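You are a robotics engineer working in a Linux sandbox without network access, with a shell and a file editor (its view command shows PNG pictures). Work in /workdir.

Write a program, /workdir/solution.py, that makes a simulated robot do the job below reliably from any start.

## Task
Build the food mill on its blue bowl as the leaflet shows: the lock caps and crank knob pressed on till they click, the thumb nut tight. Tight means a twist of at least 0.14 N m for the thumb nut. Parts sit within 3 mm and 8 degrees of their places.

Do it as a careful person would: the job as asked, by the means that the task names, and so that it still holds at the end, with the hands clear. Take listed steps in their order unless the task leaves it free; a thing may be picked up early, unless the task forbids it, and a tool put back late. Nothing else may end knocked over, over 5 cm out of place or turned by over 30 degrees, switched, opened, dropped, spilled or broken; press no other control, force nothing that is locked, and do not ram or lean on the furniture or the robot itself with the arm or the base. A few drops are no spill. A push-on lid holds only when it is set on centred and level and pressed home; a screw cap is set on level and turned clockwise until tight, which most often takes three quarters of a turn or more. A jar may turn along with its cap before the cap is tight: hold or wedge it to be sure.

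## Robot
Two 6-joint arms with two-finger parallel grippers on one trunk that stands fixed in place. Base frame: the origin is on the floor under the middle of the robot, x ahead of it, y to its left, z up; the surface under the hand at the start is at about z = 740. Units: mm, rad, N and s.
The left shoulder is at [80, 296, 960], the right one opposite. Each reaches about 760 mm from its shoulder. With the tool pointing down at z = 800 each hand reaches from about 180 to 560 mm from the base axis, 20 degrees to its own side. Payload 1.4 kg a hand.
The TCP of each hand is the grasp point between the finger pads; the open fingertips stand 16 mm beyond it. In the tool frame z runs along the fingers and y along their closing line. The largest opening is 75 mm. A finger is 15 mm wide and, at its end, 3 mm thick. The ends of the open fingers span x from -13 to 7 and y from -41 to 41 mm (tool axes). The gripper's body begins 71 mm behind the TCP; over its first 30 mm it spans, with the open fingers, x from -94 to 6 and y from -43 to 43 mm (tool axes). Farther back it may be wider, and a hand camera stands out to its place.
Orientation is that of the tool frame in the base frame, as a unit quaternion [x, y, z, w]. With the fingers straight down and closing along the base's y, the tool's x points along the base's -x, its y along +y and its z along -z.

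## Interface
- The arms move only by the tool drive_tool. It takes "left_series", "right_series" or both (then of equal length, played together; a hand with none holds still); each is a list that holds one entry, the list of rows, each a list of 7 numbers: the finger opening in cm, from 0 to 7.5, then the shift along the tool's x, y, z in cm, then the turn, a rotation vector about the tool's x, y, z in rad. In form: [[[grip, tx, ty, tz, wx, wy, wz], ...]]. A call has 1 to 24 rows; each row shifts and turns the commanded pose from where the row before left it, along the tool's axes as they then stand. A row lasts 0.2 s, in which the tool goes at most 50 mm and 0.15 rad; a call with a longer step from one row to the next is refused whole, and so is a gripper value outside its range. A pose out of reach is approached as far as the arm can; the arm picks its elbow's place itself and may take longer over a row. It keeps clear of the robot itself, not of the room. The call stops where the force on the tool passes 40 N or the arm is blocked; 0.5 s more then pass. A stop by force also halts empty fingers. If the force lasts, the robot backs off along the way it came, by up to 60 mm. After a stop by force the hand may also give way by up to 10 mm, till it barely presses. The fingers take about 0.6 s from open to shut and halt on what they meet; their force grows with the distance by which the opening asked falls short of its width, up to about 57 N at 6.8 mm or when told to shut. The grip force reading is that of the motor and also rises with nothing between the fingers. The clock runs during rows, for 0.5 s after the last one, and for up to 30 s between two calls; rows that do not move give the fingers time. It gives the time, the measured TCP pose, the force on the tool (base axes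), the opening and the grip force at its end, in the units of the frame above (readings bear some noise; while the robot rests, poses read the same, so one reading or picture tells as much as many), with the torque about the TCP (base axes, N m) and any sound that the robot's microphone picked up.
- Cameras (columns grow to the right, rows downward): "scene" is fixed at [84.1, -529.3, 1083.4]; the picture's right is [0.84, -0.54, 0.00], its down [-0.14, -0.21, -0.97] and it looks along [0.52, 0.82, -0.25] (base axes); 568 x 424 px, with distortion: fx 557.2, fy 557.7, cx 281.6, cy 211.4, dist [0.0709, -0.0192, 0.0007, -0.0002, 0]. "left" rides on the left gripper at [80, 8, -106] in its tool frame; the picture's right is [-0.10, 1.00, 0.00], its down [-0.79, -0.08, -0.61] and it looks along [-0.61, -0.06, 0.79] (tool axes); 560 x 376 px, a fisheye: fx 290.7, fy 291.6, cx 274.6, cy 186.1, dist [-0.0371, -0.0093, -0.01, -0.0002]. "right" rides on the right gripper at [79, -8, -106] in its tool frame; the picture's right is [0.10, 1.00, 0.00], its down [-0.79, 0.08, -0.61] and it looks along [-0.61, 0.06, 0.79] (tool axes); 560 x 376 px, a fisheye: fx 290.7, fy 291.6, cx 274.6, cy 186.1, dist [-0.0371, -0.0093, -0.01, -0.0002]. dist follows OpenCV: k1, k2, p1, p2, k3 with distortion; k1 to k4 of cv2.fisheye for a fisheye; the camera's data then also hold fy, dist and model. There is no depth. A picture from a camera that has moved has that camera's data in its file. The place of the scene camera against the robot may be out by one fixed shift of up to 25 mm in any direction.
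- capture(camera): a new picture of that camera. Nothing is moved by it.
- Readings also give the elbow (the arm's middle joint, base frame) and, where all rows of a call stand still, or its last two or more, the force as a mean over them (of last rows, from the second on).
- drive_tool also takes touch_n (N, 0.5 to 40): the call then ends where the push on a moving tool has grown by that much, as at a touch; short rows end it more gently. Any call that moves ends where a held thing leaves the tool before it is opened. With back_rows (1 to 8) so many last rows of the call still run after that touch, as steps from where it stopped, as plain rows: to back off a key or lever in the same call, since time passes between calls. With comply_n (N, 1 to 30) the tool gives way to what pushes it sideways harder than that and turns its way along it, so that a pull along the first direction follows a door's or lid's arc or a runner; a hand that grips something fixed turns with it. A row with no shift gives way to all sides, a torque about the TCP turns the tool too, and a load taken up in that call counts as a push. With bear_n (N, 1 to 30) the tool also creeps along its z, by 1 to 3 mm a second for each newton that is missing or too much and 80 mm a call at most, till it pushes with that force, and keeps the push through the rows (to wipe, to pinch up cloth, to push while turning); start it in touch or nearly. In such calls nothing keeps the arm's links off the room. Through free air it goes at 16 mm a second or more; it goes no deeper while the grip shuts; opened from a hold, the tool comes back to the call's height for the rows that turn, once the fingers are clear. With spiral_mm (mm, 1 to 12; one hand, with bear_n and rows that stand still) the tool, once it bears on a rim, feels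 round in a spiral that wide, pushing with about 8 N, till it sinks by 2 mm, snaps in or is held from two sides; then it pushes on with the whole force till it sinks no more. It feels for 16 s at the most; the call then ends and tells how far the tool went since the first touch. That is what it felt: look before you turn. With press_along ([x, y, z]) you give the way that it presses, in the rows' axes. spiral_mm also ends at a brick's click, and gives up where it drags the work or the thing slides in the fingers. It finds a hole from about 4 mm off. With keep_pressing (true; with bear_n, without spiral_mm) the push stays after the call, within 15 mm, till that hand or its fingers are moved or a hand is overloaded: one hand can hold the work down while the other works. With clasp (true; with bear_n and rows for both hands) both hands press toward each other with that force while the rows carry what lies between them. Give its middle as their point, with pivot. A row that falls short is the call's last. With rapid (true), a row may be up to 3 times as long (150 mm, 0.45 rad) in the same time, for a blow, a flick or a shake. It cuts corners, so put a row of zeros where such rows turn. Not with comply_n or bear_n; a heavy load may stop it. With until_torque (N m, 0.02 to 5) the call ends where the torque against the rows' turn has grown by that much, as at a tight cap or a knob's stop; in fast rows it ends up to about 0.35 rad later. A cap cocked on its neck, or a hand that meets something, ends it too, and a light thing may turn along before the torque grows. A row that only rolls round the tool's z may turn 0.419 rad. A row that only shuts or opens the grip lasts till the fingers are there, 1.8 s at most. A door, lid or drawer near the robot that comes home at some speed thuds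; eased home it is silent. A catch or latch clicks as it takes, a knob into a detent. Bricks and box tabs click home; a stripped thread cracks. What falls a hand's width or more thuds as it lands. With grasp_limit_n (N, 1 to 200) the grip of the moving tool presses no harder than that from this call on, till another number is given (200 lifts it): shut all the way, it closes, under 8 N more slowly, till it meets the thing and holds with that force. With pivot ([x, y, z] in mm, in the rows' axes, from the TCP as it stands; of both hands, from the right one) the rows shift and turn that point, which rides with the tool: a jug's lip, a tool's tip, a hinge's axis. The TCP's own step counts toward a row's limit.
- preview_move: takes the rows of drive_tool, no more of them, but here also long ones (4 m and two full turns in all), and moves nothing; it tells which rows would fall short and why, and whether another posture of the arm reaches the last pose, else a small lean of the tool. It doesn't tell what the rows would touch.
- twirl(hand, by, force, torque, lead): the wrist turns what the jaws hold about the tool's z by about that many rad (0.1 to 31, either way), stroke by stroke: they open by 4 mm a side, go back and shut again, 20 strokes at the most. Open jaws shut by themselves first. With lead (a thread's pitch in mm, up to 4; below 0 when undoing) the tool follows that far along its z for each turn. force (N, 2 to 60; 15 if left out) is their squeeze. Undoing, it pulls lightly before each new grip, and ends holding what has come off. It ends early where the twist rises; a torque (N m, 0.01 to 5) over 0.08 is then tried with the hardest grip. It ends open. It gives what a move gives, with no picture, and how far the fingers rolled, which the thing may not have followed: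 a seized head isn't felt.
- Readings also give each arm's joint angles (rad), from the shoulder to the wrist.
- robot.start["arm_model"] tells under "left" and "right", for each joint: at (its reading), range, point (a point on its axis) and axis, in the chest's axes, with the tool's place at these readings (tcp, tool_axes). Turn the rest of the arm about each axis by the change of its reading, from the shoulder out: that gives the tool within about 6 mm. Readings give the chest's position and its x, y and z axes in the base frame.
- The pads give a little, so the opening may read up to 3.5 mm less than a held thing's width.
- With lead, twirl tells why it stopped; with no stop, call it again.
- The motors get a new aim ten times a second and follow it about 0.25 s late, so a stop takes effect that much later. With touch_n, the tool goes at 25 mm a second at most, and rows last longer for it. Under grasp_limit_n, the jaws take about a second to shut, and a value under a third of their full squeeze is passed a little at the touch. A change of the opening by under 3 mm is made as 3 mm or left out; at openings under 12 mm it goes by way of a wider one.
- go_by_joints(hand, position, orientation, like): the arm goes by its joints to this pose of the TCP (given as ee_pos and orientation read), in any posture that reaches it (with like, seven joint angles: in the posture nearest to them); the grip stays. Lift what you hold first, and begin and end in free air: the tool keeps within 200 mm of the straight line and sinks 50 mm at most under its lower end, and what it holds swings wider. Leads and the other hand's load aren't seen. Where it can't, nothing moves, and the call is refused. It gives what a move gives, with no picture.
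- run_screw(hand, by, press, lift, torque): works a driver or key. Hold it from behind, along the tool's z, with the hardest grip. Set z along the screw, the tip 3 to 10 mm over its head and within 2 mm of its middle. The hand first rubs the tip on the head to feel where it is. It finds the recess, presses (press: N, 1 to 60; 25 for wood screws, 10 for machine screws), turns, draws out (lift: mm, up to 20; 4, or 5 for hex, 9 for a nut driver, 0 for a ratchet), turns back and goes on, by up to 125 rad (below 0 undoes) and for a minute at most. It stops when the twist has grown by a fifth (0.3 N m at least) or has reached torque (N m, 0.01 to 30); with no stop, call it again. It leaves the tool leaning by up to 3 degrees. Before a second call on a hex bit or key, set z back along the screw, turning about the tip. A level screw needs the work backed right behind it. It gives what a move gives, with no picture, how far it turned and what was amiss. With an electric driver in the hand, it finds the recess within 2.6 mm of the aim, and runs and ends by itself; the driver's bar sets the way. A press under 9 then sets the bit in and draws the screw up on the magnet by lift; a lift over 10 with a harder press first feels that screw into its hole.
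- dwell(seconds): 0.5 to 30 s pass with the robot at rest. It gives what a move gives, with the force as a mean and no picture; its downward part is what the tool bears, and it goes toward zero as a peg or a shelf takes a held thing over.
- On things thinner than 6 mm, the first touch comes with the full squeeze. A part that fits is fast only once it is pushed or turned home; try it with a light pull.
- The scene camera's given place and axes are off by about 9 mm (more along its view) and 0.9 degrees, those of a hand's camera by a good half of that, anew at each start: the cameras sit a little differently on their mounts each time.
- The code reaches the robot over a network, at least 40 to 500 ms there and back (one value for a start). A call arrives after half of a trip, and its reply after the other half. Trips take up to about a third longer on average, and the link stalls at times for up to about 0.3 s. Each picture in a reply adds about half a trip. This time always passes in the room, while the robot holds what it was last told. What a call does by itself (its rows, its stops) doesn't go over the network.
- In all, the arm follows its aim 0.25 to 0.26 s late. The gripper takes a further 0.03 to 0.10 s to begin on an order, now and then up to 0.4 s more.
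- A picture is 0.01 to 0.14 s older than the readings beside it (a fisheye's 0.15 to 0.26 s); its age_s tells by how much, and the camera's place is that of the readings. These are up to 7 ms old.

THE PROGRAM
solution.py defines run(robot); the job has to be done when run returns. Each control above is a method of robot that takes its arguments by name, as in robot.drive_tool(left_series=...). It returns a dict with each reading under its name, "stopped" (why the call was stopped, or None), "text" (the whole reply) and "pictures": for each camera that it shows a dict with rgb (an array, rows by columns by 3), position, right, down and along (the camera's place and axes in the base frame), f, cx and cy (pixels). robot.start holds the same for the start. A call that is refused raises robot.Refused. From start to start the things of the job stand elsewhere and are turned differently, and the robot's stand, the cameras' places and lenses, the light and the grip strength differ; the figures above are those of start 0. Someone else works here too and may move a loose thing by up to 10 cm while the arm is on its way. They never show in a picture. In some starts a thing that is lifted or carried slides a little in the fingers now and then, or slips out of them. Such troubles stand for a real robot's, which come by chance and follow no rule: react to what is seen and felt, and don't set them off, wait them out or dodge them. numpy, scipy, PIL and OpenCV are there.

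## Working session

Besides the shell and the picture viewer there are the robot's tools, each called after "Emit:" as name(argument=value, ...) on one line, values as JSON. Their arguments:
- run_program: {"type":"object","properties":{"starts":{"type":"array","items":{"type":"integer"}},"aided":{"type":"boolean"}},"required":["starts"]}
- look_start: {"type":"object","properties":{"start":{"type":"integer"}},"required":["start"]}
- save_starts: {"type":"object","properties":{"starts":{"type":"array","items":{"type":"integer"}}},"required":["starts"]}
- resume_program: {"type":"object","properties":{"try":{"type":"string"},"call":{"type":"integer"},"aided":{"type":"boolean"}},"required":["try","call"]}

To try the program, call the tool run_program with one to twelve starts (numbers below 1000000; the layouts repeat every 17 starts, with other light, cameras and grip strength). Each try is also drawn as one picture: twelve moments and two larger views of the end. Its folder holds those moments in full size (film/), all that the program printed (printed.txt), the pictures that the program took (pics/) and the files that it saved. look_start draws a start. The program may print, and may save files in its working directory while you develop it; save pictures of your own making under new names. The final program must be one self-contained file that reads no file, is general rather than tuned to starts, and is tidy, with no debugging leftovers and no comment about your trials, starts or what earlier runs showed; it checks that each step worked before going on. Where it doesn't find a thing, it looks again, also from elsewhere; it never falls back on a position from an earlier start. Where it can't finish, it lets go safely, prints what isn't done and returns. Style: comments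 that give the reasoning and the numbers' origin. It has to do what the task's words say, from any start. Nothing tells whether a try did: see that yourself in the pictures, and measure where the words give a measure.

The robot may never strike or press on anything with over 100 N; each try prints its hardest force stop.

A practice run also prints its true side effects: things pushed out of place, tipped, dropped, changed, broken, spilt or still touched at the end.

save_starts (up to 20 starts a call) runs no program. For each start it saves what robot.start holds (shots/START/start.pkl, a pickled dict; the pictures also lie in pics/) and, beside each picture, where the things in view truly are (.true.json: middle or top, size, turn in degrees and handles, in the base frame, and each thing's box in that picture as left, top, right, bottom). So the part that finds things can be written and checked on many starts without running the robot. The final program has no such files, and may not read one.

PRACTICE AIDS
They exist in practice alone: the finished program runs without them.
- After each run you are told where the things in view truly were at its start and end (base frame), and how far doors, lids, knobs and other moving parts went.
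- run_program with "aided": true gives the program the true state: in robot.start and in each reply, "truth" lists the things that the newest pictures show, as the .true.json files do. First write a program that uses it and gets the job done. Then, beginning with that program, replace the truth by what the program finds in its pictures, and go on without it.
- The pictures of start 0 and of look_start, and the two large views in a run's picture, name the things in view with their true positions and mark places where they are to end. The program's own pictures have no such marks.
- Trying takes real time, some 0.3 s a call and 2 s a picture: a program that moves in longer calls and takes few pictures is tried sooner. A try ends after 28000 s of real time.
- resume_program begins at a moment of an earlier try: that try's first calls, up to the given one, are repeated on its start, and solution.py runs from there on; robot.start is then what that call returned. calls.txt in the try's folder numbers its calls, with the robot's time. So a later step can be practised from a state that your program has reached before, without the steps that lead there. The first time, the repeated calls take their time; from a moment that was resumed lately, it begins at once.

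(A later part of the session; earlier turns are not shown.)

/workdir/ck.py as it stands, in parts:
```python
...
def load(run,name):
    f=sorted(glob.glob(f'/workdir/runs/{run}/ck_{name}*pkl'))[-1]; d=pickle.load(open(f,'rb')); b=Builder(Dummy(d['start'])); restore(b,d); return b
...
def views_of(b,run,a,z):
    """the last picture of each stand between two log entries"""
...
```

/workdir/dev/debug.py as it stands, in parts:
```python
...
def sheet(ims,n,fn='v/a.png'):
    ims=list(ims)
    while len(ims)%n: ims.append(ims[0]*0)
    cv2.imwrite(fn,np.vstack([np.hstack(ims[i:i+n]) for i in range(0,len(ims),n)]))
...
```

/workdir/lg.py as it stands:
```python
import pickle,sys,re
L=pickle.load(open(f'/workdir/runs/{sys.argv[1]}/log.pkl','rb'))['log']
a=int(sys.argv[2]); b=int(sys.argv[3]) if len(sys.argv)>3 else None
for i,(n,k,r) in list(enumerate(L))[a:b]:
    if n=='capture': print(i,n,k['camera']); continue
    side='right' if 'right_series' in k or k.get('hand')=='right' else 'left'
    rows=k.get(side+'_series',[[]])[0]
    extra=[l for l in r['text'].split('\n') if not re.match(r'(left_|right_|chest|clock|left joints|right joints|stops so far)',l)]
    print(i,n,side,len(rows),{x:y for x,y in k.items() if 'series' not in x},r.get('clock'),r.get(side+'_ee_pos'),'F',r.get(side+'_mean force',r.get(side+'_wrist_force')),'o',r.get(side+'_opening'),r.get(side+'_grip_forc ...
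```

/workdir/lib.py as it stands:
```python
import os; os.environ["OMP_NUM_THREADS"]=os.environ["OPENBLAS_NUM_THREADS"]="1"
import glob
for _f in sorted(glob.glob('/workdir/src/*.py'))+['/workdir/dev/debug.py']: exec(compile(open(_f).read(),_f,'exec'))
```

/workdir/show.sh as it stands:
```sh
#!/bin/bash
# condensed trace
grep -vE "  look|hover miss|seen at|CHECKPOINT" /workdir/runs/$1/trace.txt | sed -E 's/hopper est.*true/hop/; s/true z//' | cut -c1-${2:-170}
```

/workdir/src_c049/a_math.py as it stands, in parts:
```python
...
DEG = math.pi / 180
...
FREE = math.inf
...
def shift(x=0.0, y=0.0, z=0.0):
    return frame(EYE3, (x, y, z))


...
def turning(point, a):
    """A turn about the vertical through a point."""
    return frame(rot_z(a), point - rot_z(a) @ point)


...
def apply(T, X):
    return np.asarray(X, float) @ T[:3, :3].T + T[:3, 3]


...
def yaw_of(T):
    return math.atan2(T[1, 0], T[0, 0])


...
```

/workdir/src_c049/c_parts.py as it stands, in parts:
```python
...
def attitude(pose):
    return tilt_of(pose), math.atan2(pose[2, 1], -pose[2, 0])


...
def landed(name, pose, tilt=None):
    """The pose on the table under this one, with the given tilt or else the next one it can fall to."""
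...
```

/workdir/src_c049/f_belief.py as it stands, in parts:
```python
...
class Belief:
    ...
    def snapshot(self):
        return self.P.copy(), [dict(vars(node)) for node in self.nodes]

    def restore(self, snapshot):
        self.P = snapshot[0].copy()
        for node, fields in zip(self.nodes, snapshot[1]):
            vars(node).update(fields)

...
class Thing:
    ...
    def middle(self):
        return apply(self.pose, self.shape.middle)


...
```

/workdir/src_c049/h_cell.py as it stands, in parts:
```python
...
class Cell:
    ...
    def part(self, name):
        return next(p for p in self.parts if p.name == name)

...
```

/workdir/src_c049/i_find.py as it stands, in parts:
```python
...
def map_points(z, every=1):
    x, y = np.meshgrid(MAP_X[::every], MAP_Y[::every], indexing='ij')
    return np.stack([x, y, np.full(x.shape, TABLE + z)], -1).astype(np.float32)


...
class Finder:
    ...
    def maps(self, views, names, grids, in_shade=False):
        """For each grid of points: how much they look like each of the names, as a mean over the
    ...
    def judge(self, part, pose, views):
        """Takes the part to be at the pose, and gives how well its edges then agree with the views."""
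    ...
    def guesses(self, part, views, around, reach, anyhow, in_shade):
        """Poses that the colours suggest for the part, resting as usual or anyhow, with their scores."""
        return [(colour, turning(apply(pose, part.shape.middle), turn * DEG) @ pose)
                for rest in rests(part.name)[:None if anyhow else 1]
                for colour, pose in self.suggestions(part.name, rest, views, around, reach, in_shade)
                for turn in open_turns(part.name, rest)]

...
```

```bash
cd /workdir; for r in 048_start127 044_start107 044_start109 048_start120; do echo $r; ./show.sh $r 150 | sed -n '/== disc/,+9p' | head -12; done; python lg.py 048_start127 80 96 | cut -c1-260
```

```text
048_start127
[77] == disc
[81]  pick right pitch 34 disc est [ 569.3 -170.5  754. ] y-2 t0.4 z739.8 true [ 570 -169  754] y142 t0 z740
[90]   !! ['stopped in row 4 (right hand): the held thing left the tool; the commanded pose is now the measured one']
[90] SETBACK the right arm was stopped: stopped in row 4 (right hand): the held thing left the tool; the commanded pose is now the measured one
[90] WITHDRAW left None False
[94] WITHDRAW right disc False
[98] == disc
[104]  mill hop [514 117 830] y175 t0 z784
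[104] SEARCH disc
[112]  find True disc est [ 573.6 -167.3  754.2] y-0 t0.0 z740.0 true [ 574 -166  754] y140 t0 z740
044_start107
[89] == disc
[94]  pick right pitch 40 disc est [ 655.6 -143.3  754. ] y1 t0.4 z739.8 true [ 656 -142  754] y159 t0 z740
[104]   !! ['stopped in row 4 (right hand): the held thing left the tool; the commanded pose is now the measured one']
[104] SETBACK the right arm was stopped: stopped in row 4 (right hand): the held thing left the tool; the commanded pose is now the measured one
[104] WITHDRAW left None False
[108] WITHDRAW right disc False
[112] == disc
[117]  mill hop [539 166 830] y163 t0 z784
[117] SEARCH disc
[126]  find True disc est [ 659.7 -140.8  754.3] y0 t0.1 z740.1 true [ 659 -141  754] y162 t0 z740
044_start109
[93] == disc
[98]  pick right pitch 22 disc est [572.4 -88.1 753.9] y1 t0.5 z739.6 true [574 -86 754] y67 t0 z740
[109]   !! ['stopped in row 4 (right hand): the held thing left the tool; the commanded pose is now the measured one']
[109] SETBACK the right arm was stopped: stopped in row 4 (right hand): the held thing left the tool; the commanded pose is now the measured one
[109] WITHDRAW left None False
[113] WITHDRAW right disc False
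[117] == disc
[123]  mill hop [488 225 830] y1 t0 z784
[123] SEARCH disc
[132]  find True disc est [579.9 -81.3 754.2] y0 t0.1 z740.0 true [578 -84 754] y56 t0 z740
[143] == disc
[149]  mill hop [488 225 830] y1 t0 z784
048_start120
[103] == disc
[107]  pick right pitch 40 disc est [ 659.8 -115.3  754. ] y1 t0.4 z739.7 true [ 661 -114  754] y120 t0 z740
[109] SETBACK the disc is not where it was seen
[109] WITHDRAW left None False
[113] WITHDRAW right None False
[117] == disc
[125]  mill hop [517 151 830] y134 t0 z784
[125] SEARCH disc
[133]  find True disc est [ 599.5 -125.9  754.3] y0 t0.3 z740.0 true [ 601 -125  754] y118 t0 z740
[134]  pick right pitch 28 disc est [ 599.5 -125.9  754.3] y0 t0.3 z740.0 true [ 601 -125  754] y118 t0 z740
[151] == disc
[158]  mill hop [517 151 830] y134 t0 z784
80 drive_tool right 12 {} 115.2 [310.0, -410.2, 923.4] F [1.3, -0.3, 0.5] o 74.9 0.1 
81 drive_tool right 15 {} 125.5 [564.3, -168.7, 814.5] F [-2.92, -0.59, 0.32] o 45.1 0.1 
82 capture right
83 drive_tool right 4 {} 127.1 [565.0, -167.3, 783.6] F [-0.3, -0.33, 1.18] o 34.9 0.1 
84 capture right
85 drive_tool right 4 {} 128.7 [563.2, -168.3, 768.7] F [-2.57, -1.0, 0.89] o 34.9 0.1 
86 drive_tool right 3 {} 129.9 [563.4, -166.9, 769.3] F [-1.53, -0.76, 0.99] o 34.9 0.2 
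87 drive_tool right 1 {'grasp_limit_n': 200} 130.8 [564.3, -168.4, 769.0] F [-2.4, -0.6, 0.56] o 10.6 60.7 
88 drive_tool right 1 {} 131.6 [564.3, -168.4, 769.0] F [-2.98, -0.55, 0.12] o 10.6 60.3 
89 drive_tool right 4 {} 132.9 [565.6, -166.3, 801.6] F [1.14, 0.0, -1.28] o 0.0 46.1 ['stopped in row 4 (right hand): the held thing left the tool; the commanded pose is now the measured one']
90 drive_tool left 2 {} 133.9 [333.0, 291.1, 926.8] F [-0.7, -0.4, 1.0] o 19.2 0.1 
91 drive_tool left 1 {} 134.8 [333.0, 291.4, 926.3] F [-0.82, 0.0, 0.33] o 31.4 0.2 
92 drive_tool left 1 {} 135.6 [333.0, 291.4, 926.3] F [-1.02, -0.31, 0.26] o 31.4 0.2 
93 drive_tool left 10 {} 138.2 [334.2, 289.0, 1015.2] F [-0.93, 0.32, -1.01] o 31.4 0.0 
94 drive_tool right 2 {} 139.2 [565.4, -166.6, 801.0] F [1.2, -0.2, 0.3] o 0.0 46.1 
95 drive_tool right 1 {} 140.2 [565.3, -166.0, 800.9] F [-0.66, -0.11, 0.37] o 12.2 0.1 
```

```bash
cd /workdir; cat > t102.py <<'E'
from ck import *
run='048_start120'; b=load(run,'9_745'); V=views_of(b,run,751,761)
p=b.cell.part('crank'); print(b.cell.wall,len(V))
V2=views_of(b,run,761,783); V3=views_of(b,run,899,916)
sheet([cv2.resize(np.uint8(255*(v.rgb[:,:,::-1]/255)**.7),None,fx=1.1,fy=1.1) for v in V+V3[:1]],2)
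E
timeout 200 python t102.py
```

```text
495.0 3
```

View /workdir/v/a.png

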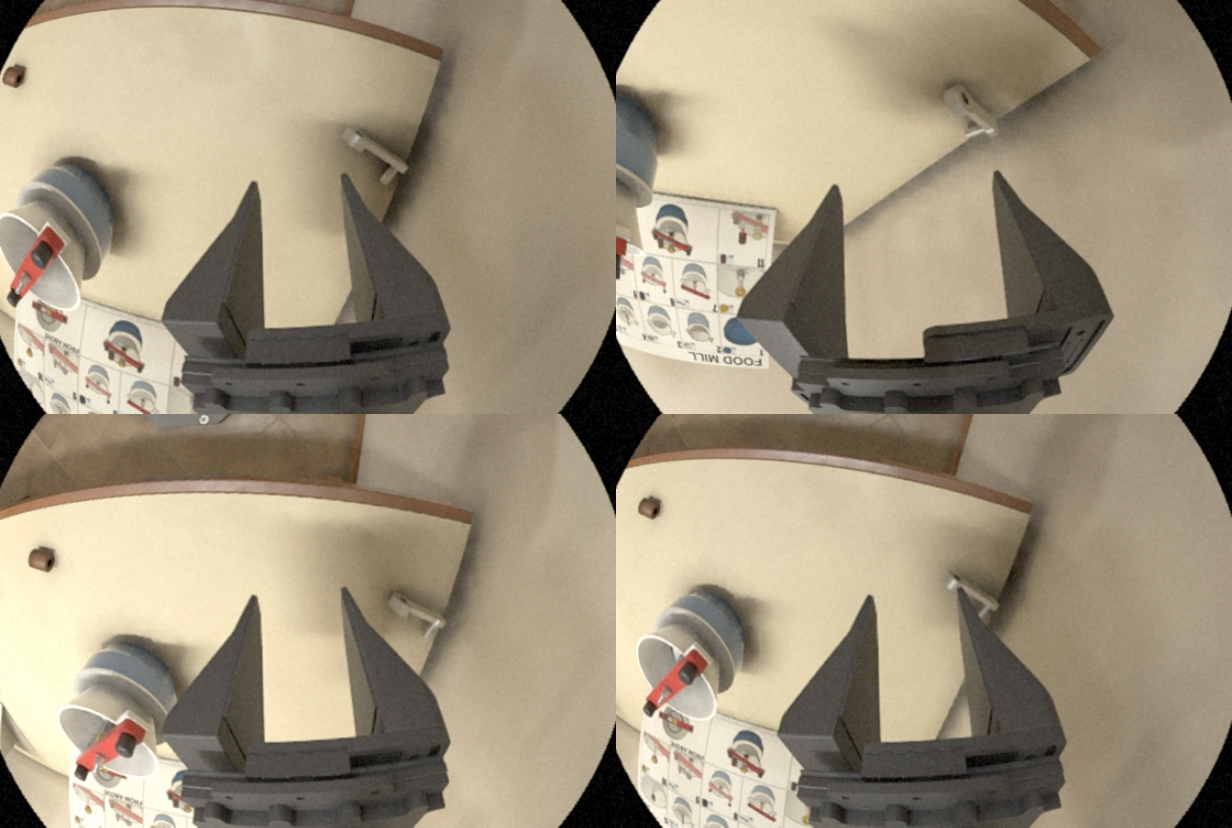

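```bash
cd /workdir; cat > t102.py <<'E'
from ck import *
run='048_start120'; b=load(run,'9_745'); V=views_of(b,run,751,761); F=b.finder
p=b.cell.part('crank'); p.known=False
for sh in (False,True):
    for sc,pose in F.guesses(p,V,(379,393),200,True,sh):
        keep=b.belief.snapshot(); m=F.judge(p,pose,V)
        print(sh,'%.2f %.2f'%(sc,m),apply(pose,p.shape.middle).round(0),np.round(np.degrees(attitude(pose))),'yaw %.0f'%(yaw_of(pose)/DEG),'->',p.middle.round(0),'%.0f'%(yaw_of(p.pose)/DEG)); b.belief.restore(keep)
ims=[]
for sh in (False,True):
    X=map_points(10); (l,seen),=F.maps(V,('crank','table'),[X],sh)
    im=np.dstack([seen*.3,l[...,1]*seen,l[...,0]*seen])[40:130,290:380]; ims.append(cv2.resize(np.uint8(im*255),None,fx=5,fy=5,interpolation=0))
sheet(ims,2)
E
timeout 200 python t102.py
```

```text
False 0.33 0.45 [512. 488. 753.] [  0. 180.] yaw 0 -> [512. 488. 753.] 0
False 0.33 0.47 [512. 488. 753.] [  0. 180.] yaw 180 -> [514. 495. 753.] -177
False 0.22 0.38 [560. 478. 753.] [  0. 180.] yaw 13 -> [560. 478. 753.] 13
False 0.22 0.48 [560. 478. 753.] [  0. 180.] yaw -167 -> [555. 488. 753.] -164
False 0.38 0.50 [555. 485. 750.] [90. 88.] yaw 178 -> [560. 494. 750.] 178
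False 0.38 0.43 [555. 485. 750.] [90. 88.] yaw -2 -> [555. 485. 750.] -2
False 0.29 0.46 [500. 488. 750.] [90. 88.] yaw 178 -> [500. 488. 750.] 178
False 0.29 0.40 [500. 488. 750.] [90. 88.] yaw -2 -> [500. 488. 750.] -2
False 0.38 0.48 [555. 485. 750.] [ 90. -88.] yaw -2 -> [558. 494. 750.] -0
False 0.38 0.46 [555. 485. 750.] [ 90. -88.] yaw 178 -> [555. 485. 750.] 178
False 0.29 0.44 [498. 488. 750.] [ 90. -88.] yaw -2 -> [498. 488. 750.] -2
False 0.29 0.37 [497. 488. 750.] [ 90. -88.] yaw 178 -> [497. 488. 750.] 178
True 0.39 0.45 [512. 488. 753.] [  0. 180.] yaw 0 -> [512. 488. 753.] 0
True 0.39 0.47 [512. 488. 753.] [  0. 180.] yaw 180 -> [514. 495. 753.] -177
True 0.31 0.47 [405. 458. 753.] [  0. 180.] yaw 63 -> [400. 457. 753.] 65
True 0.31 0.53 [405. 458. 753.] [  0. 180.] yaw -117 -> [402. 456. 753.] -118
True 0.30 0.45 [355. 490. 753.] [  0. 180.] yaw 177 -> [351. 495. 753.] 172
True 0.30 0.43 [355. 490. 753.] [  0. 180.] yaw -3 -> [349. 495. 753.] 1
True 0.24 0.44 [465. 490. 753.] [  0. 180.] yaw 177 -> [462. 491. 753.] 177
True 0.24 0.52 [465. 490. 753.] [  0. 180.] yaw -3 -> [463. 495. 753.] -5
True 0.23 0.38 [560. 478. 753.] [  0. 180.] yaw 13 -> [560. 478. 753.] 13
True 0.23 0.48 [560. 478. 753.] [  0. 180.] yaw -167 -> [555. 488. 753.] -164
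True 0.40 0.50 [555. 485. 750.] [90. 88.] yaw 178 -> [560. 494. 750.] 178
True 0.40 0.43 [555. 485. 750.] [90. 88.] yaw -2 -> [555. 485. 750.] -2
True 0.34 0.49 [498. 488. 750.] [90. 88.] yaw 178 -> [496. 496. 750.] 174
True 0.34 0.41 [497. 488. 750.] [90. 88.] yaw -2 -> [497. 488. 750.] -2
True 0.33 0.53 [390. 452. 750.] [90. 88.] yaw -119 -> [387. 456. 750.] -114
True 0.33 0.58 [390. 453. 750.] [90. 88.] yaw 61 -> [398. 454. 750.] 59
True 0.24 0.47 [355. 495. 750.] [90. 88.] yaw 178 -> [360. 501. 750.] 177
True 0.24 0.47 [355. 495. 750.] [90. 88.] yaw -2 -> [363. 482. 750.] 1
True 0.25 0.47 [430. 482. 750.] [90. 88.] yaw -169 -> [434. 483. 750.] -160
True 0.25 0.45 [430. 483. 750.] [90. 88.] yaw 11 -> [439. 481. 750.] 14
True 0.41 0.48 [555. 485. 750.] [ 90. -88.] yaw -2 -> [558. 494. 750.] -0
True 0.41 0.46 [555. 485. 750.] [ 90. -88.] yaw 178 -> [555. 485. 750.] 178
True 0.34 0.44 [498. 488. 750.] [ 90. -88.] yaw -2 -> [498. 488. 750.] -2
True 0.34 0.37 [497. 488. 750.] [ 90. -88.] yaw 178 -> [497. 488. 750.] 178
True 0.33 0.60 [390. 460. 750.] [ 90. -88.] yaw 74 -> [389. 459. 750.] 74
True 0.33 0.57 [390. 460. 750.] [ 90. -88.] yaw -106 -> [405. 462. 750.] -110
True 0.25 0.43 [358. 495. 750.] [ 90. -88.] yaw -2 -> [358. 495. 750.] -2
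True 0.25 0.41 [357. 495. 750.] [ 90. -88.] yaw 178 -> [361. 483. 750.] 178
True 0.23 0.43 [432. 485. 750.] [ 90. -88.] yaw 11 -> [433. 494. 750.] 15
True 0.23 0.47 [432. 485. 750.] [ 90. -88.] yaw -169 -> [436. 478. 750.] -169
```

View /workdir/v/a.png

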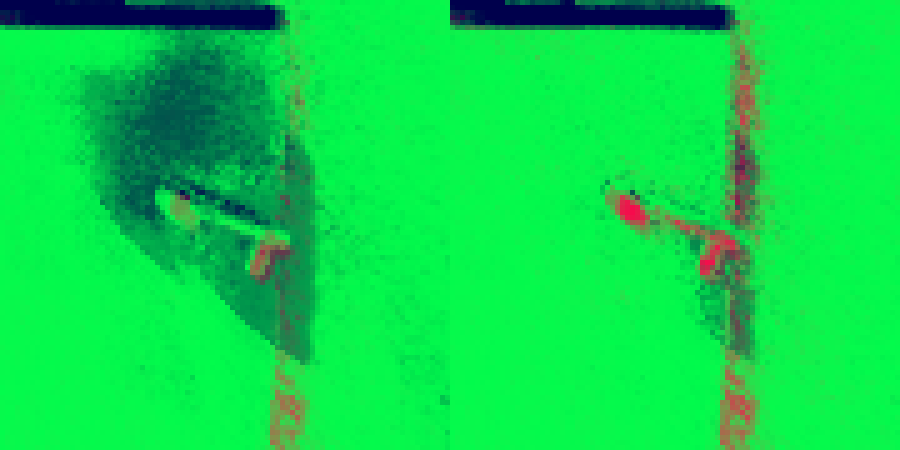

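```bash
cd /workdir; cat > t102.py <<'E'
from ck import *
run='048_start120'; b=load(run,'9_745'); F=b.finder
p=b.cell.part('crank'); p.known=False
for a,z in ((751,761),(761,783)):
  V=views_of(b,run,a,z); print(len(V))
  for sh in (False,True):
    for sc,pose in F.guesses(p,V,(379,393),200 if a==751 else FREE,True,sh):
        keep=b.belief.snapshot(); ms=[]
        for i in range(3):
            ms.append(F.judge(p,pose,V)); pose=landed('crank',p.pose); mid=p.middle; b.belief.restore(keep)
            if ms[-1]<0.5: break
        if len(ms)>1: print(sh,'%.2f'%sc,np.array(ms),np.round(np.degrees(attitude(pose))),'->',mid.round(0),'%.0f'%(yaw_of(pose)/DEG))
E
timeout 400 python t102.py
```

```text
3
False 0.38 [0.5  0.51 0.52] [90. 88.] -> [562. 495. 750.] 175
True 0.31 [0.53 0.56 0.53] [  0. 180.] -> [402. 454. 753.] -122
True 0.24 [0.52 0.5 ] [  0. 180.] -> [463. 496. 753.] -5
True 0.40 [0.5  0.51 0.52] [90. 88.] -> [562. 495. 750.] 175
True 0.33 [0.53 0.52 0.52] [90. 88.] -> [386. 456. 750.] -114
True 0.33 [0.58 0.57 0.57] [90. 88.] -> [400. 455. 750.] 59
True 0.33 [0.6  0.6  0.59] [ 90. -87.] -> [389. 459. 750.] 74
True 0.33 [0.57 0.47] [ 90. -88.] -> [407. 457. 750.] -107
8
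False 0.49 [0.52 0.5  0.5 ] [  0. 180.] -> [743. 347. 753.] 51
False 0.33 [0.52 0.53 0.55] [  0. 180.] -> [403. 449. 753.] 56
False 0.33 [0.53 0.54 0.55] [  0. 180.] -> [400. 450. 753.] -123
False 0.27 [0.5 0.5 0.5] [  0. 180.] -> [798. 488. 753.] 177
False 0.27 [0.5 0.5 0.5] [  0. 180.] -> [797. 488. 753.] -3
False 0.34 [0.5 0.5 0.5] [  0. 180.] -> [798. 365. 753.] 177
False 0.34 [0.5 0.5 0.5] [  0. 180.] -> [798. 365. 753.] -3
False 0.26 [0.51 0.48] [  0. 180.] -> [441. 490. 753.] 6
False 0.26 [0.51 0.53 0.58] [  0. 180.] -> [436. 495. 753.] -167
False 0.45 [0.5  0.63 0.5 ] [90. 88.] -> [739. 350. 750.] -154
False 0.40 [0.5 0.5 0.5] [90. 88.] -> [788. 370. 750.] 178
False 0.40 [0.5 0.5 0.5] [90. 88.] -> [788. 370. 750.] -2
False 0.32 [0.54 0.59 0.57] [90. 88.] -> [399. 455. 750.] 61
False 0.24 [0.7  0.7  0.69] [90. 88.] -> [ 295. -229.  750.] 87
False 0.24 [0.58 0.58 0.58] [90. 88.] -> [ 277. -228.  750.] -93
False 0.46 [0.56 0.5  0.5 ] [ 90. -88.] -> [737. 363. 750.] 18
False 0.39 [0.5 0.5 0.5] [ 90. -88.] -> [785. 370. 750.] -2
False 0.39 [0.5 0.5 0.5] [ 90. -88.] -> [785. 370. 750.] 178
False 0.49 [0.51 0.55 0.55] [ 90. -88.] -> [709. 306. 750.] 65
True 0.42 [0.52 0.53 0.55] [  0. 180.] -> [403. 449. 753.] 56
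True 0.42 [0.53 0.54 0.55] [  0. 180.] -> [400. 450. 753.] -123
True 0.50 [0.52 0.5  0.5 ] [  0. 180.] -> [743. 347. 753.] 51
True 0.33 [0.5 0.5 0.5] [  0. 180.] -> [798. 488. 753.] 177
True 0.33 [0.5 0.5 0.5] [  0. 180.] -> [797. 488. 753.] -3
True 0.36 [0.5 0.5 0.5] [  0. 180.] -> [795. 365. 753.] 0
True 0.36 [0.5 0.5 0.5] [  0. 180.] -> [795. 365. 753.] 180
True 0.46 [0.5  0.63 0.5 ] [90. 88.] -> [739. 350. 750.] -154
True 0.41 [0.54 0.54 0.52] [90. 88.] -> [398. 455. 750.] 56
True 0.34 [0.53 0.49] [90. 88.] -> [588. 480. 750.] 1
True 0.32 [0.69 0.7  0.69] [90. 88.] -> [ 295. -234.  750.] 87
True 0.32 [0.6  0.6  0.59] [90. 88.] -> [ 277. -235.  750.] -93
True 0.41 [0.5 0.5 0.5] [90. 88.] -> [788. 370. 750.] 178
True 0.41 [0.5 0.5 0.5] [90. 88.] -> [788. 370. 750.] -2
True 0.43 [0.59 0.55 0.57] [ 90. -88.] -> [385. 453. 750.] 72
True 0.43 [0.53 0.53 0.5 ] [ 90. -88.] -> [405. 464. 750.] -129
True 0.46 [0.56 0.5  0.5 ] [ 90. -88.] -> [737. 363. 750.] 18
True 0.35 [0.53 0.54 0.51] [ 90. -88.] -> [586. 499. 750.] 3
True 0.35 [0.53 0.57 0.53] [ 90. -88.] -> [591. 480. 750.] 179
True 0.33 [0.7  0.68 0.68] [ 90. -88.] -> [ 295. -235.  750.] -90
True 0.33 [0.62 0.62 0.61] [ 90. -88.] -> [ 277. -232.  750.] 91
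```

```bash
cd /workdir; cat > t102.py <<'E'
from ck import *
import time
run='048_start120'; b=load(run,'9_745'); F=b.finder
p=b.cell.part('crank'); p.known=False
for a,z in ((751,761),(761,783)):
  V=views_of(b,run,a,z); print(len(V)); t0=time.time()
  for sh in (False,True):
    R=[]
    for sc,pose in F.guesses(p,V,(379,393),200 if a==751 else FREE,True,sh):
        keep=b.belief.snapshot(); m=F.judge(p,pose,V); R.append((m,sc,landed('crank',p.pose))); b.belief.restore(keep)
    for m,sc,pose in sorted(R,key=lambda r:-r[0]-.3*r[1])[:5]:
        out=[]; mid=apply(pose,p.shape.middle)
        for x,y,t in ((0,0,10),(0,0,-10),(6,0,0),(-6,0,0),(0,6,0),(0,-6,0)):
            keep=b.belief.snapshot(); out.append(F.judge(p,shift(x,y)@turning(mid,t*DEG)@pose,V)); b.belief.restore(keep)
        print(sh,'%.2f %.2f'%(sc,m),np.array(out),np.round(np.degrees(attitude(pose))),mid.round(0),'%.0f'%(yaw_of(pose)/DEG),'%.1f s'%(time.time()-t0))
E
timeout 400 python t102.py
```

```text
3
False 0.38 0.50 [0.53 0.51 0.49 0.48 0.51 0.53] [90. 88.] [560. 494. 750.] 178 2.5 s
False 0.38 0.48 [0.48 0.47 0.49 0.48 0.49 0.49] [ 90. -88.] [558. 494. 750.] -0 2.6 s
False 0.38 0.46 [0.44 0.41 0.47 0.45 0.47 0.45] [ 90. -88.] [555. 485. 750.] 178 2.8 s
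False 0.33 0.47 [0.47 0.47 0.47 0.47 0.47 0.47] [  0. 180.] [514. 495. 753.] -177 3.0 s
False 0.29 0.46 [0.47 0.51 0.45 0.43 0.46 0.38] [90. 88.] [500. 488. 750.] 178 3.1 s
True 0.33 0.60 [0.6  0.59 0.6  0.59 0.61 0.6 ] [ 90. -88.] [389. 459. 750.] 74 7.0 s
True 0.33 0.58 [0.79 0.56 0.57 0.57 0.56 0.57] [90. 88.] [398. 454. 750.] 59 7.4 s
True 0.33 0.57 [0.58 0.51 0.58 0.56 0.55 0.58] [ 90. -88.] [405. 462. 750.] -110 7.8 s
True 0.31 0.53 [0.55 0.49 0.54 0.56 0.53 0.55] [  0. 180.] [402. 456. 753.] -118 8.2 s
True 0.33 0.53 [0.49 0.46 0.53 0.53 0.54 0.52] [90. 88.] [387. 456. 750.] -114 8.5 s
8
False 0.24 0.70 [0.68 0.69 0.7  0.7  0.67 0.69] [90. 88.] [ 295. -228.  750.] 87 4.5 s
False 0.46 0.56 [0.5 0.5 0.5 0.6 0.5 0.5] [ 90. -88.] [737. 363. 750.] 18 4.6 s
False 0.49 0.52 [0.5  0.5  0.5  0.57 0.5  0.5 ] [  0. 180.] [743. 347. 753.] 51 4.8 s
False 0.49 0.51 [0.54 0.56 0.59 0.49 0.59 0.58] [ 90. -88.] [704. 311. 750.] 77 5.0 s
False 0.24 0.58 [0.64 0.59 0.58 0.57 0.57 0.6 ] [90. 88.] [ 279. -229.  750.] -93 5.4 s
True 0.33 0.70 [0.68 0.69 0.68 0.68 0.67 0.71] [ 90. -88.] [ 295. -238.  750.] -90 10.1 s
True 0.32 0.69 [0.67 0.68 0.7  0.7  0.7  0.68] [90. 88.] [ 296. -234.  750.] 87 10.4 s
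True 0.43 0.59 [0.57 0.52 0.56 0.56 0.58 0.57] [ 90. -88.] [390. 453. 750.] 64 10.6 s
True 0.33 0.62 [0.61 0.69 0.63 0.62 0.61 0.58] [ 90. -88.] [ 280. -236.  750.] 91 11.0 s
True 0.32 0.60 [0.64 0.57 0.59 0.59 0.57 0.58] [90. 88.] [ 279. -236.  750.] -93 11.3 s
```

```bash
cd /workdir; cat ed.py; sed -n 1,209p src/f_belief.py
```

```text
def sub(f,a,b,n=1):
    p='/workdir/'+(f if '/' in f else 'src/'+f); s=open(p).read(); assert s.count(a)==n,(f,a,s.count(a)); open(p,'w').write(s.replace(a,b))
def between(f,a,b,new):
    p='/workdir/'+(f if '/' in f else 'src/'+f); s=open(p).read(); assert s.count(a)==1,(f,a,s.count(a)); i=s.index(a); j=s.index(b,i+1) if b else len(s); open(p,'w').write(s[:i]+new+s[j:])
# ----------------------------------------------------------------------------------------------
# The estimate: one Kalman filter over the arms' errors, the cameras' mounts and every part's
# pose. Each picture of a part thus also calibrates the arm that took it.
# ----------------------------------------------------------------------------------------------

class Belief:
    def __init__(self):
        self.nodes, self.P = [], np.zeros((0, 0))

    def add(self, node, covariance):
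        """Gives the node its slots in the state."""
        node.slots = len(self.P) + np.arange(len(covariance))
        self.P = block_diag(self.P, covariance)
        self.nodes.append(node)

    def snapshot(self):
        return self.P.copy(), [dict(vars(node)) for node in self.nodes]

    def restore(self, snapshot):
        self.P = snapshot[0].copy()
        for node, fields in zip(self.nodes, snapshot[1]):
            vars(node).update(fields)

    def between(self, a, b, states=None):
        """Pose of b in a's frame (None is the base frame), and how a twist of it in its own
        frame varies with the state."""
        Ta, Ja = (np.eye(4), 0) if a is None else a.locate(len(self.P), states)
        Tb, Jb = b.locate(len(self.P), states)
        return inv(Ta) @ Tb, adjoint(inv(Tb)) @ (Jb - Ja)

    def spread(self, a, b, states=None):
        G = self.between(a, b, states)[1]
        return G @ self.P @ G.T

    def update(self, a, b, pose, information, pull=np.zeros(6), states=None):
        """Takes in that b lies at 'pose' in a's frame: an iterated Kalman step on the cost
        e'He/2 + pull'e of the twist e from that pose."""
        moved = np.zeros(len(self.P))
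        for _ in range(4):
            now, G = self.between(a, b, states)
            PG = self.P @ G.T
            gain = PG @ np.linalg.inv(np.eye(6) + information @ G @ PG)
            step = -gain @ (information @ (twist_of(inv(pose) @ now) - G @ moved) + pull) - moved
            moved += step
            for node in self.nodes:
                node.nudge(step[node.slots])
            if norm(G @ step * (1, 1, 1, 100, 100, 100)) < 1:
                break
        self.P -= gain @ information @ PG.T
        self.P = (self.P + self.P.T) / 2

    def start_over(self, prior, pictures):
        """Weighs many measurements together, which is truer than one by one where the estimate
        moves far on the way. 'prior' gives the deviations from what was thought before them, and
        its covariance; 'pictures' lists (hand, states, [(node, pose, information, pull)])."""
        for _ in range(4):
            deviation, P = prior()
            H = np.linalg.inv(P)
            g = H @ deviation
            for hand, states, measured in pictures:
                own, slack = np.zeros_like(H), hand.slots[18:]
                own[slack, slack], slope = hand.SLACK ** -2, np.zeros_like(g)
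                for node, pose, information, pull in measured:
                    now, G = self.between(hand.camera, node, states)
                    own += G.T @ information @ G
                    slope += G.T @ (information @ twist_of(inv(pose) @ now) + pull)
                # Each picture has a slack of its own.
                share = own[:, slack] @ np.linalg.inv(own[np.ix_(slack, slack)])
                H, g = H + own - share @ own[slack], g + slope - share @ slope[slack]
            self.P = np.linalg.inv((H + H.T) / 2)
            for node in self.nodes:
                node.nudge(-self.P[node.slots] @ g)

    def assume(self, a, b, pose, spread, about=np.eye(4)):
        """Takes in what contact implies. The spread is given in the frame 'about' (within b's);
        an endless one leaves that freedom open."""
        A = adjoint(inv(about)) / np.asarray(spread, float)[:, None]
        self.update(a, b, pose, A.T @ A)

    def loosen(self, thing, spread, about=None):
        """Admits that a thing may have moved; 'about' is the frame (in the base) of the spread."""
        A = np.eye(6) if about is None else adjoint(inv(thing.pose) @ about)
        self.P[np.ix_(thing.slots, thing.slots)] += A @ np.diag(np.square(spread)) @ A.T

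    def put(self, thing, parent, pose, spread):
        """Starts a thing's estimate afresh, at a pose in the base frame."""
        thing.parent, thing.known = parent, True
        thing.local = pose if parent is None else inv(parent.pose) @ pose
        self.P[thing.slots] = self.P[:, thing.slots] = 0
        self.P[thing.slots, thing.slots] = np.square(spread)

    def spin(self, thing, angle):
        """Turns a thing about its own z, with all that it carries."""
        R = frame(rot_z(angle))
        thing.local = thing.local @ R
        self.P[thing.slots] = adjoint(inv(R)) @ self.P[thing.slots]
        self.P[:, thing.slots] = self.P[:, thing.slots] @ adjoint(inv(R)).T

    def attach(self, thing, parent):
        """From now on the thing moves with the parent (a hand, a part, or None)."""
        thing.local, G = self.between(parent, thing)
        thing.parent = parent
        self.P[thing.slots] = G @ self.P
        self.P[:, thing.slots] = self.P @ G.T


class Thing:
    """A rigid thing whose pose is kept in the frame of what carries it."""

    def __init__(self, belief, name, shape, spread=np.ones(6), parent=None, local=None):
        self.name, self.shape, self.parent, self.known = name, shape, parent, local is not None
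        self.local = np.eye(4) if local is None else local
        self.last_rest = None       # where it was taken from the table
        self.astray = False         # whether it may have rolled off or tipped over
        self.seat = None            # where it is to sit, in the frame of what carries it
        belief.add(self, np.diag(np.square(spread)))

    def nudge(self, twist):
        self.local = self.local @ pose_of(twist)

    def locate(self, n, states):
        T, J = (np.eye(4), np.zeros((6, n))) if self.parent is None else self.parent.locate(n, states)
        T = T @ self.local
        J[:, self.slots] = adjoint(T)
        return T, J

    def pose_at(self, states):
        return self.local if self.parent is None else self.parent.pose_at(states) @ self.local

    @property
    def pose(self):
        return self.pose_at(None)

    @property
    def middle(self):
        return apply(self.pose, self.shape.middle)


class Tool:
    """A gripper's true frame: its reading, corrected by the arm's 18 errors and by a slack. That
    is a small twist for what those errors don't explain, and the play in the two joints that no
    weight preloads. It fades as the arm moves on."""

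    LOOSE = [0, 4]
    PLAY = np.array([0.175, 0.11]) * DEG        # to either side; measured by rocking them before a camera
    SLACK = np.concatenate([spreads(0.4, 0.08), 0.7 * PLAY])

    def __init__(self, belief, chain):
        self.belief, self.chain = belief, chain
        self.errors, self.slack_at = np.zeros(26), np.zeros(6)
        self.state, self.cache = None, (None, None)
        self.prior = block_diag(chain.prior(), np.diag(self.SLACK ** 2))
        belief.add(self, self.prior)

    def nudge(self, step):
        self.errors, self.cache = self.errors + step, (None, None)

    def carry_slack(self, q):
        """Brings the slack to these readings. A link stands still until its motor has crossed the play."""
        step, play = q - self.slack_at, self.errors[24:]
        standing = play - step[self.LOOSE]
        play = np.clip(standing, np.minimum(play, -self.PLAY), np.maximum(play, self.PLAY))
        fade = math.exp(-norm(step) / 0.4)
        keep = fade * np.concatenate([np.ones(6), np.exp(-np.abs(standing - play) / self.PLAY)])
        slots, P = self.slots[18:], self.belief.P
        P[slots] *= keep[:, None]
        P[:, slots] *= keep
        P[slots, slots] += (1 - keep ** 2) * self.SLACK ** 2
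        self.nudge(np.concatenate([self.errors[:18], fade * self.errors[18:24], fade * play]) - self.errors)
        self.slack_at = q

    def correction(self, q):
        errors = self.errors[:18].copy()
        errors[self.LOOSE] += self.errors[24:]
        return self.chain.correction(q, errors)

    def corrected(self, states):
        state = self.state if states is None else states[self]
        if self.cache[0] is not state:
            fix, J = self.correction(state.q)
            T = fix @ state.read @ pose_of(self.errors[18:24])
            self.cache = state, (T, np.hstack([J, adjoint(T), J[:, self.LOOSE]]))
        return self.cache[1]

    def locate(self, n, states):
        J = np.zeros((6, n))
        T, J[:, self.slots] = self.corrected(states)
        return T, J

    def pose_at(self, states):
        return self.corrected(states)[0]

    @property
    def pose(self):
        return self.pose_at(None)

    def pose_for(self, q):
        """The true pose at these joint readings."""
        return self.correction(q)[0] @ self.chain.pose(q) @ pose_of(self.errors[18:24])

    def joints_for(self, T, near=None):
        """The joint readings at which the tool truly has the pose T, or None."""
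        q = self.chain.solve(T, self.chain.guess(T) if near is None else near)
        for _ in range(3):
            if q is not None:
                q = self.chain.solve(inv(self.correction(q)[0]) @ T @ inv(pose_of(self.errors[18:24])), q)
        return q
```

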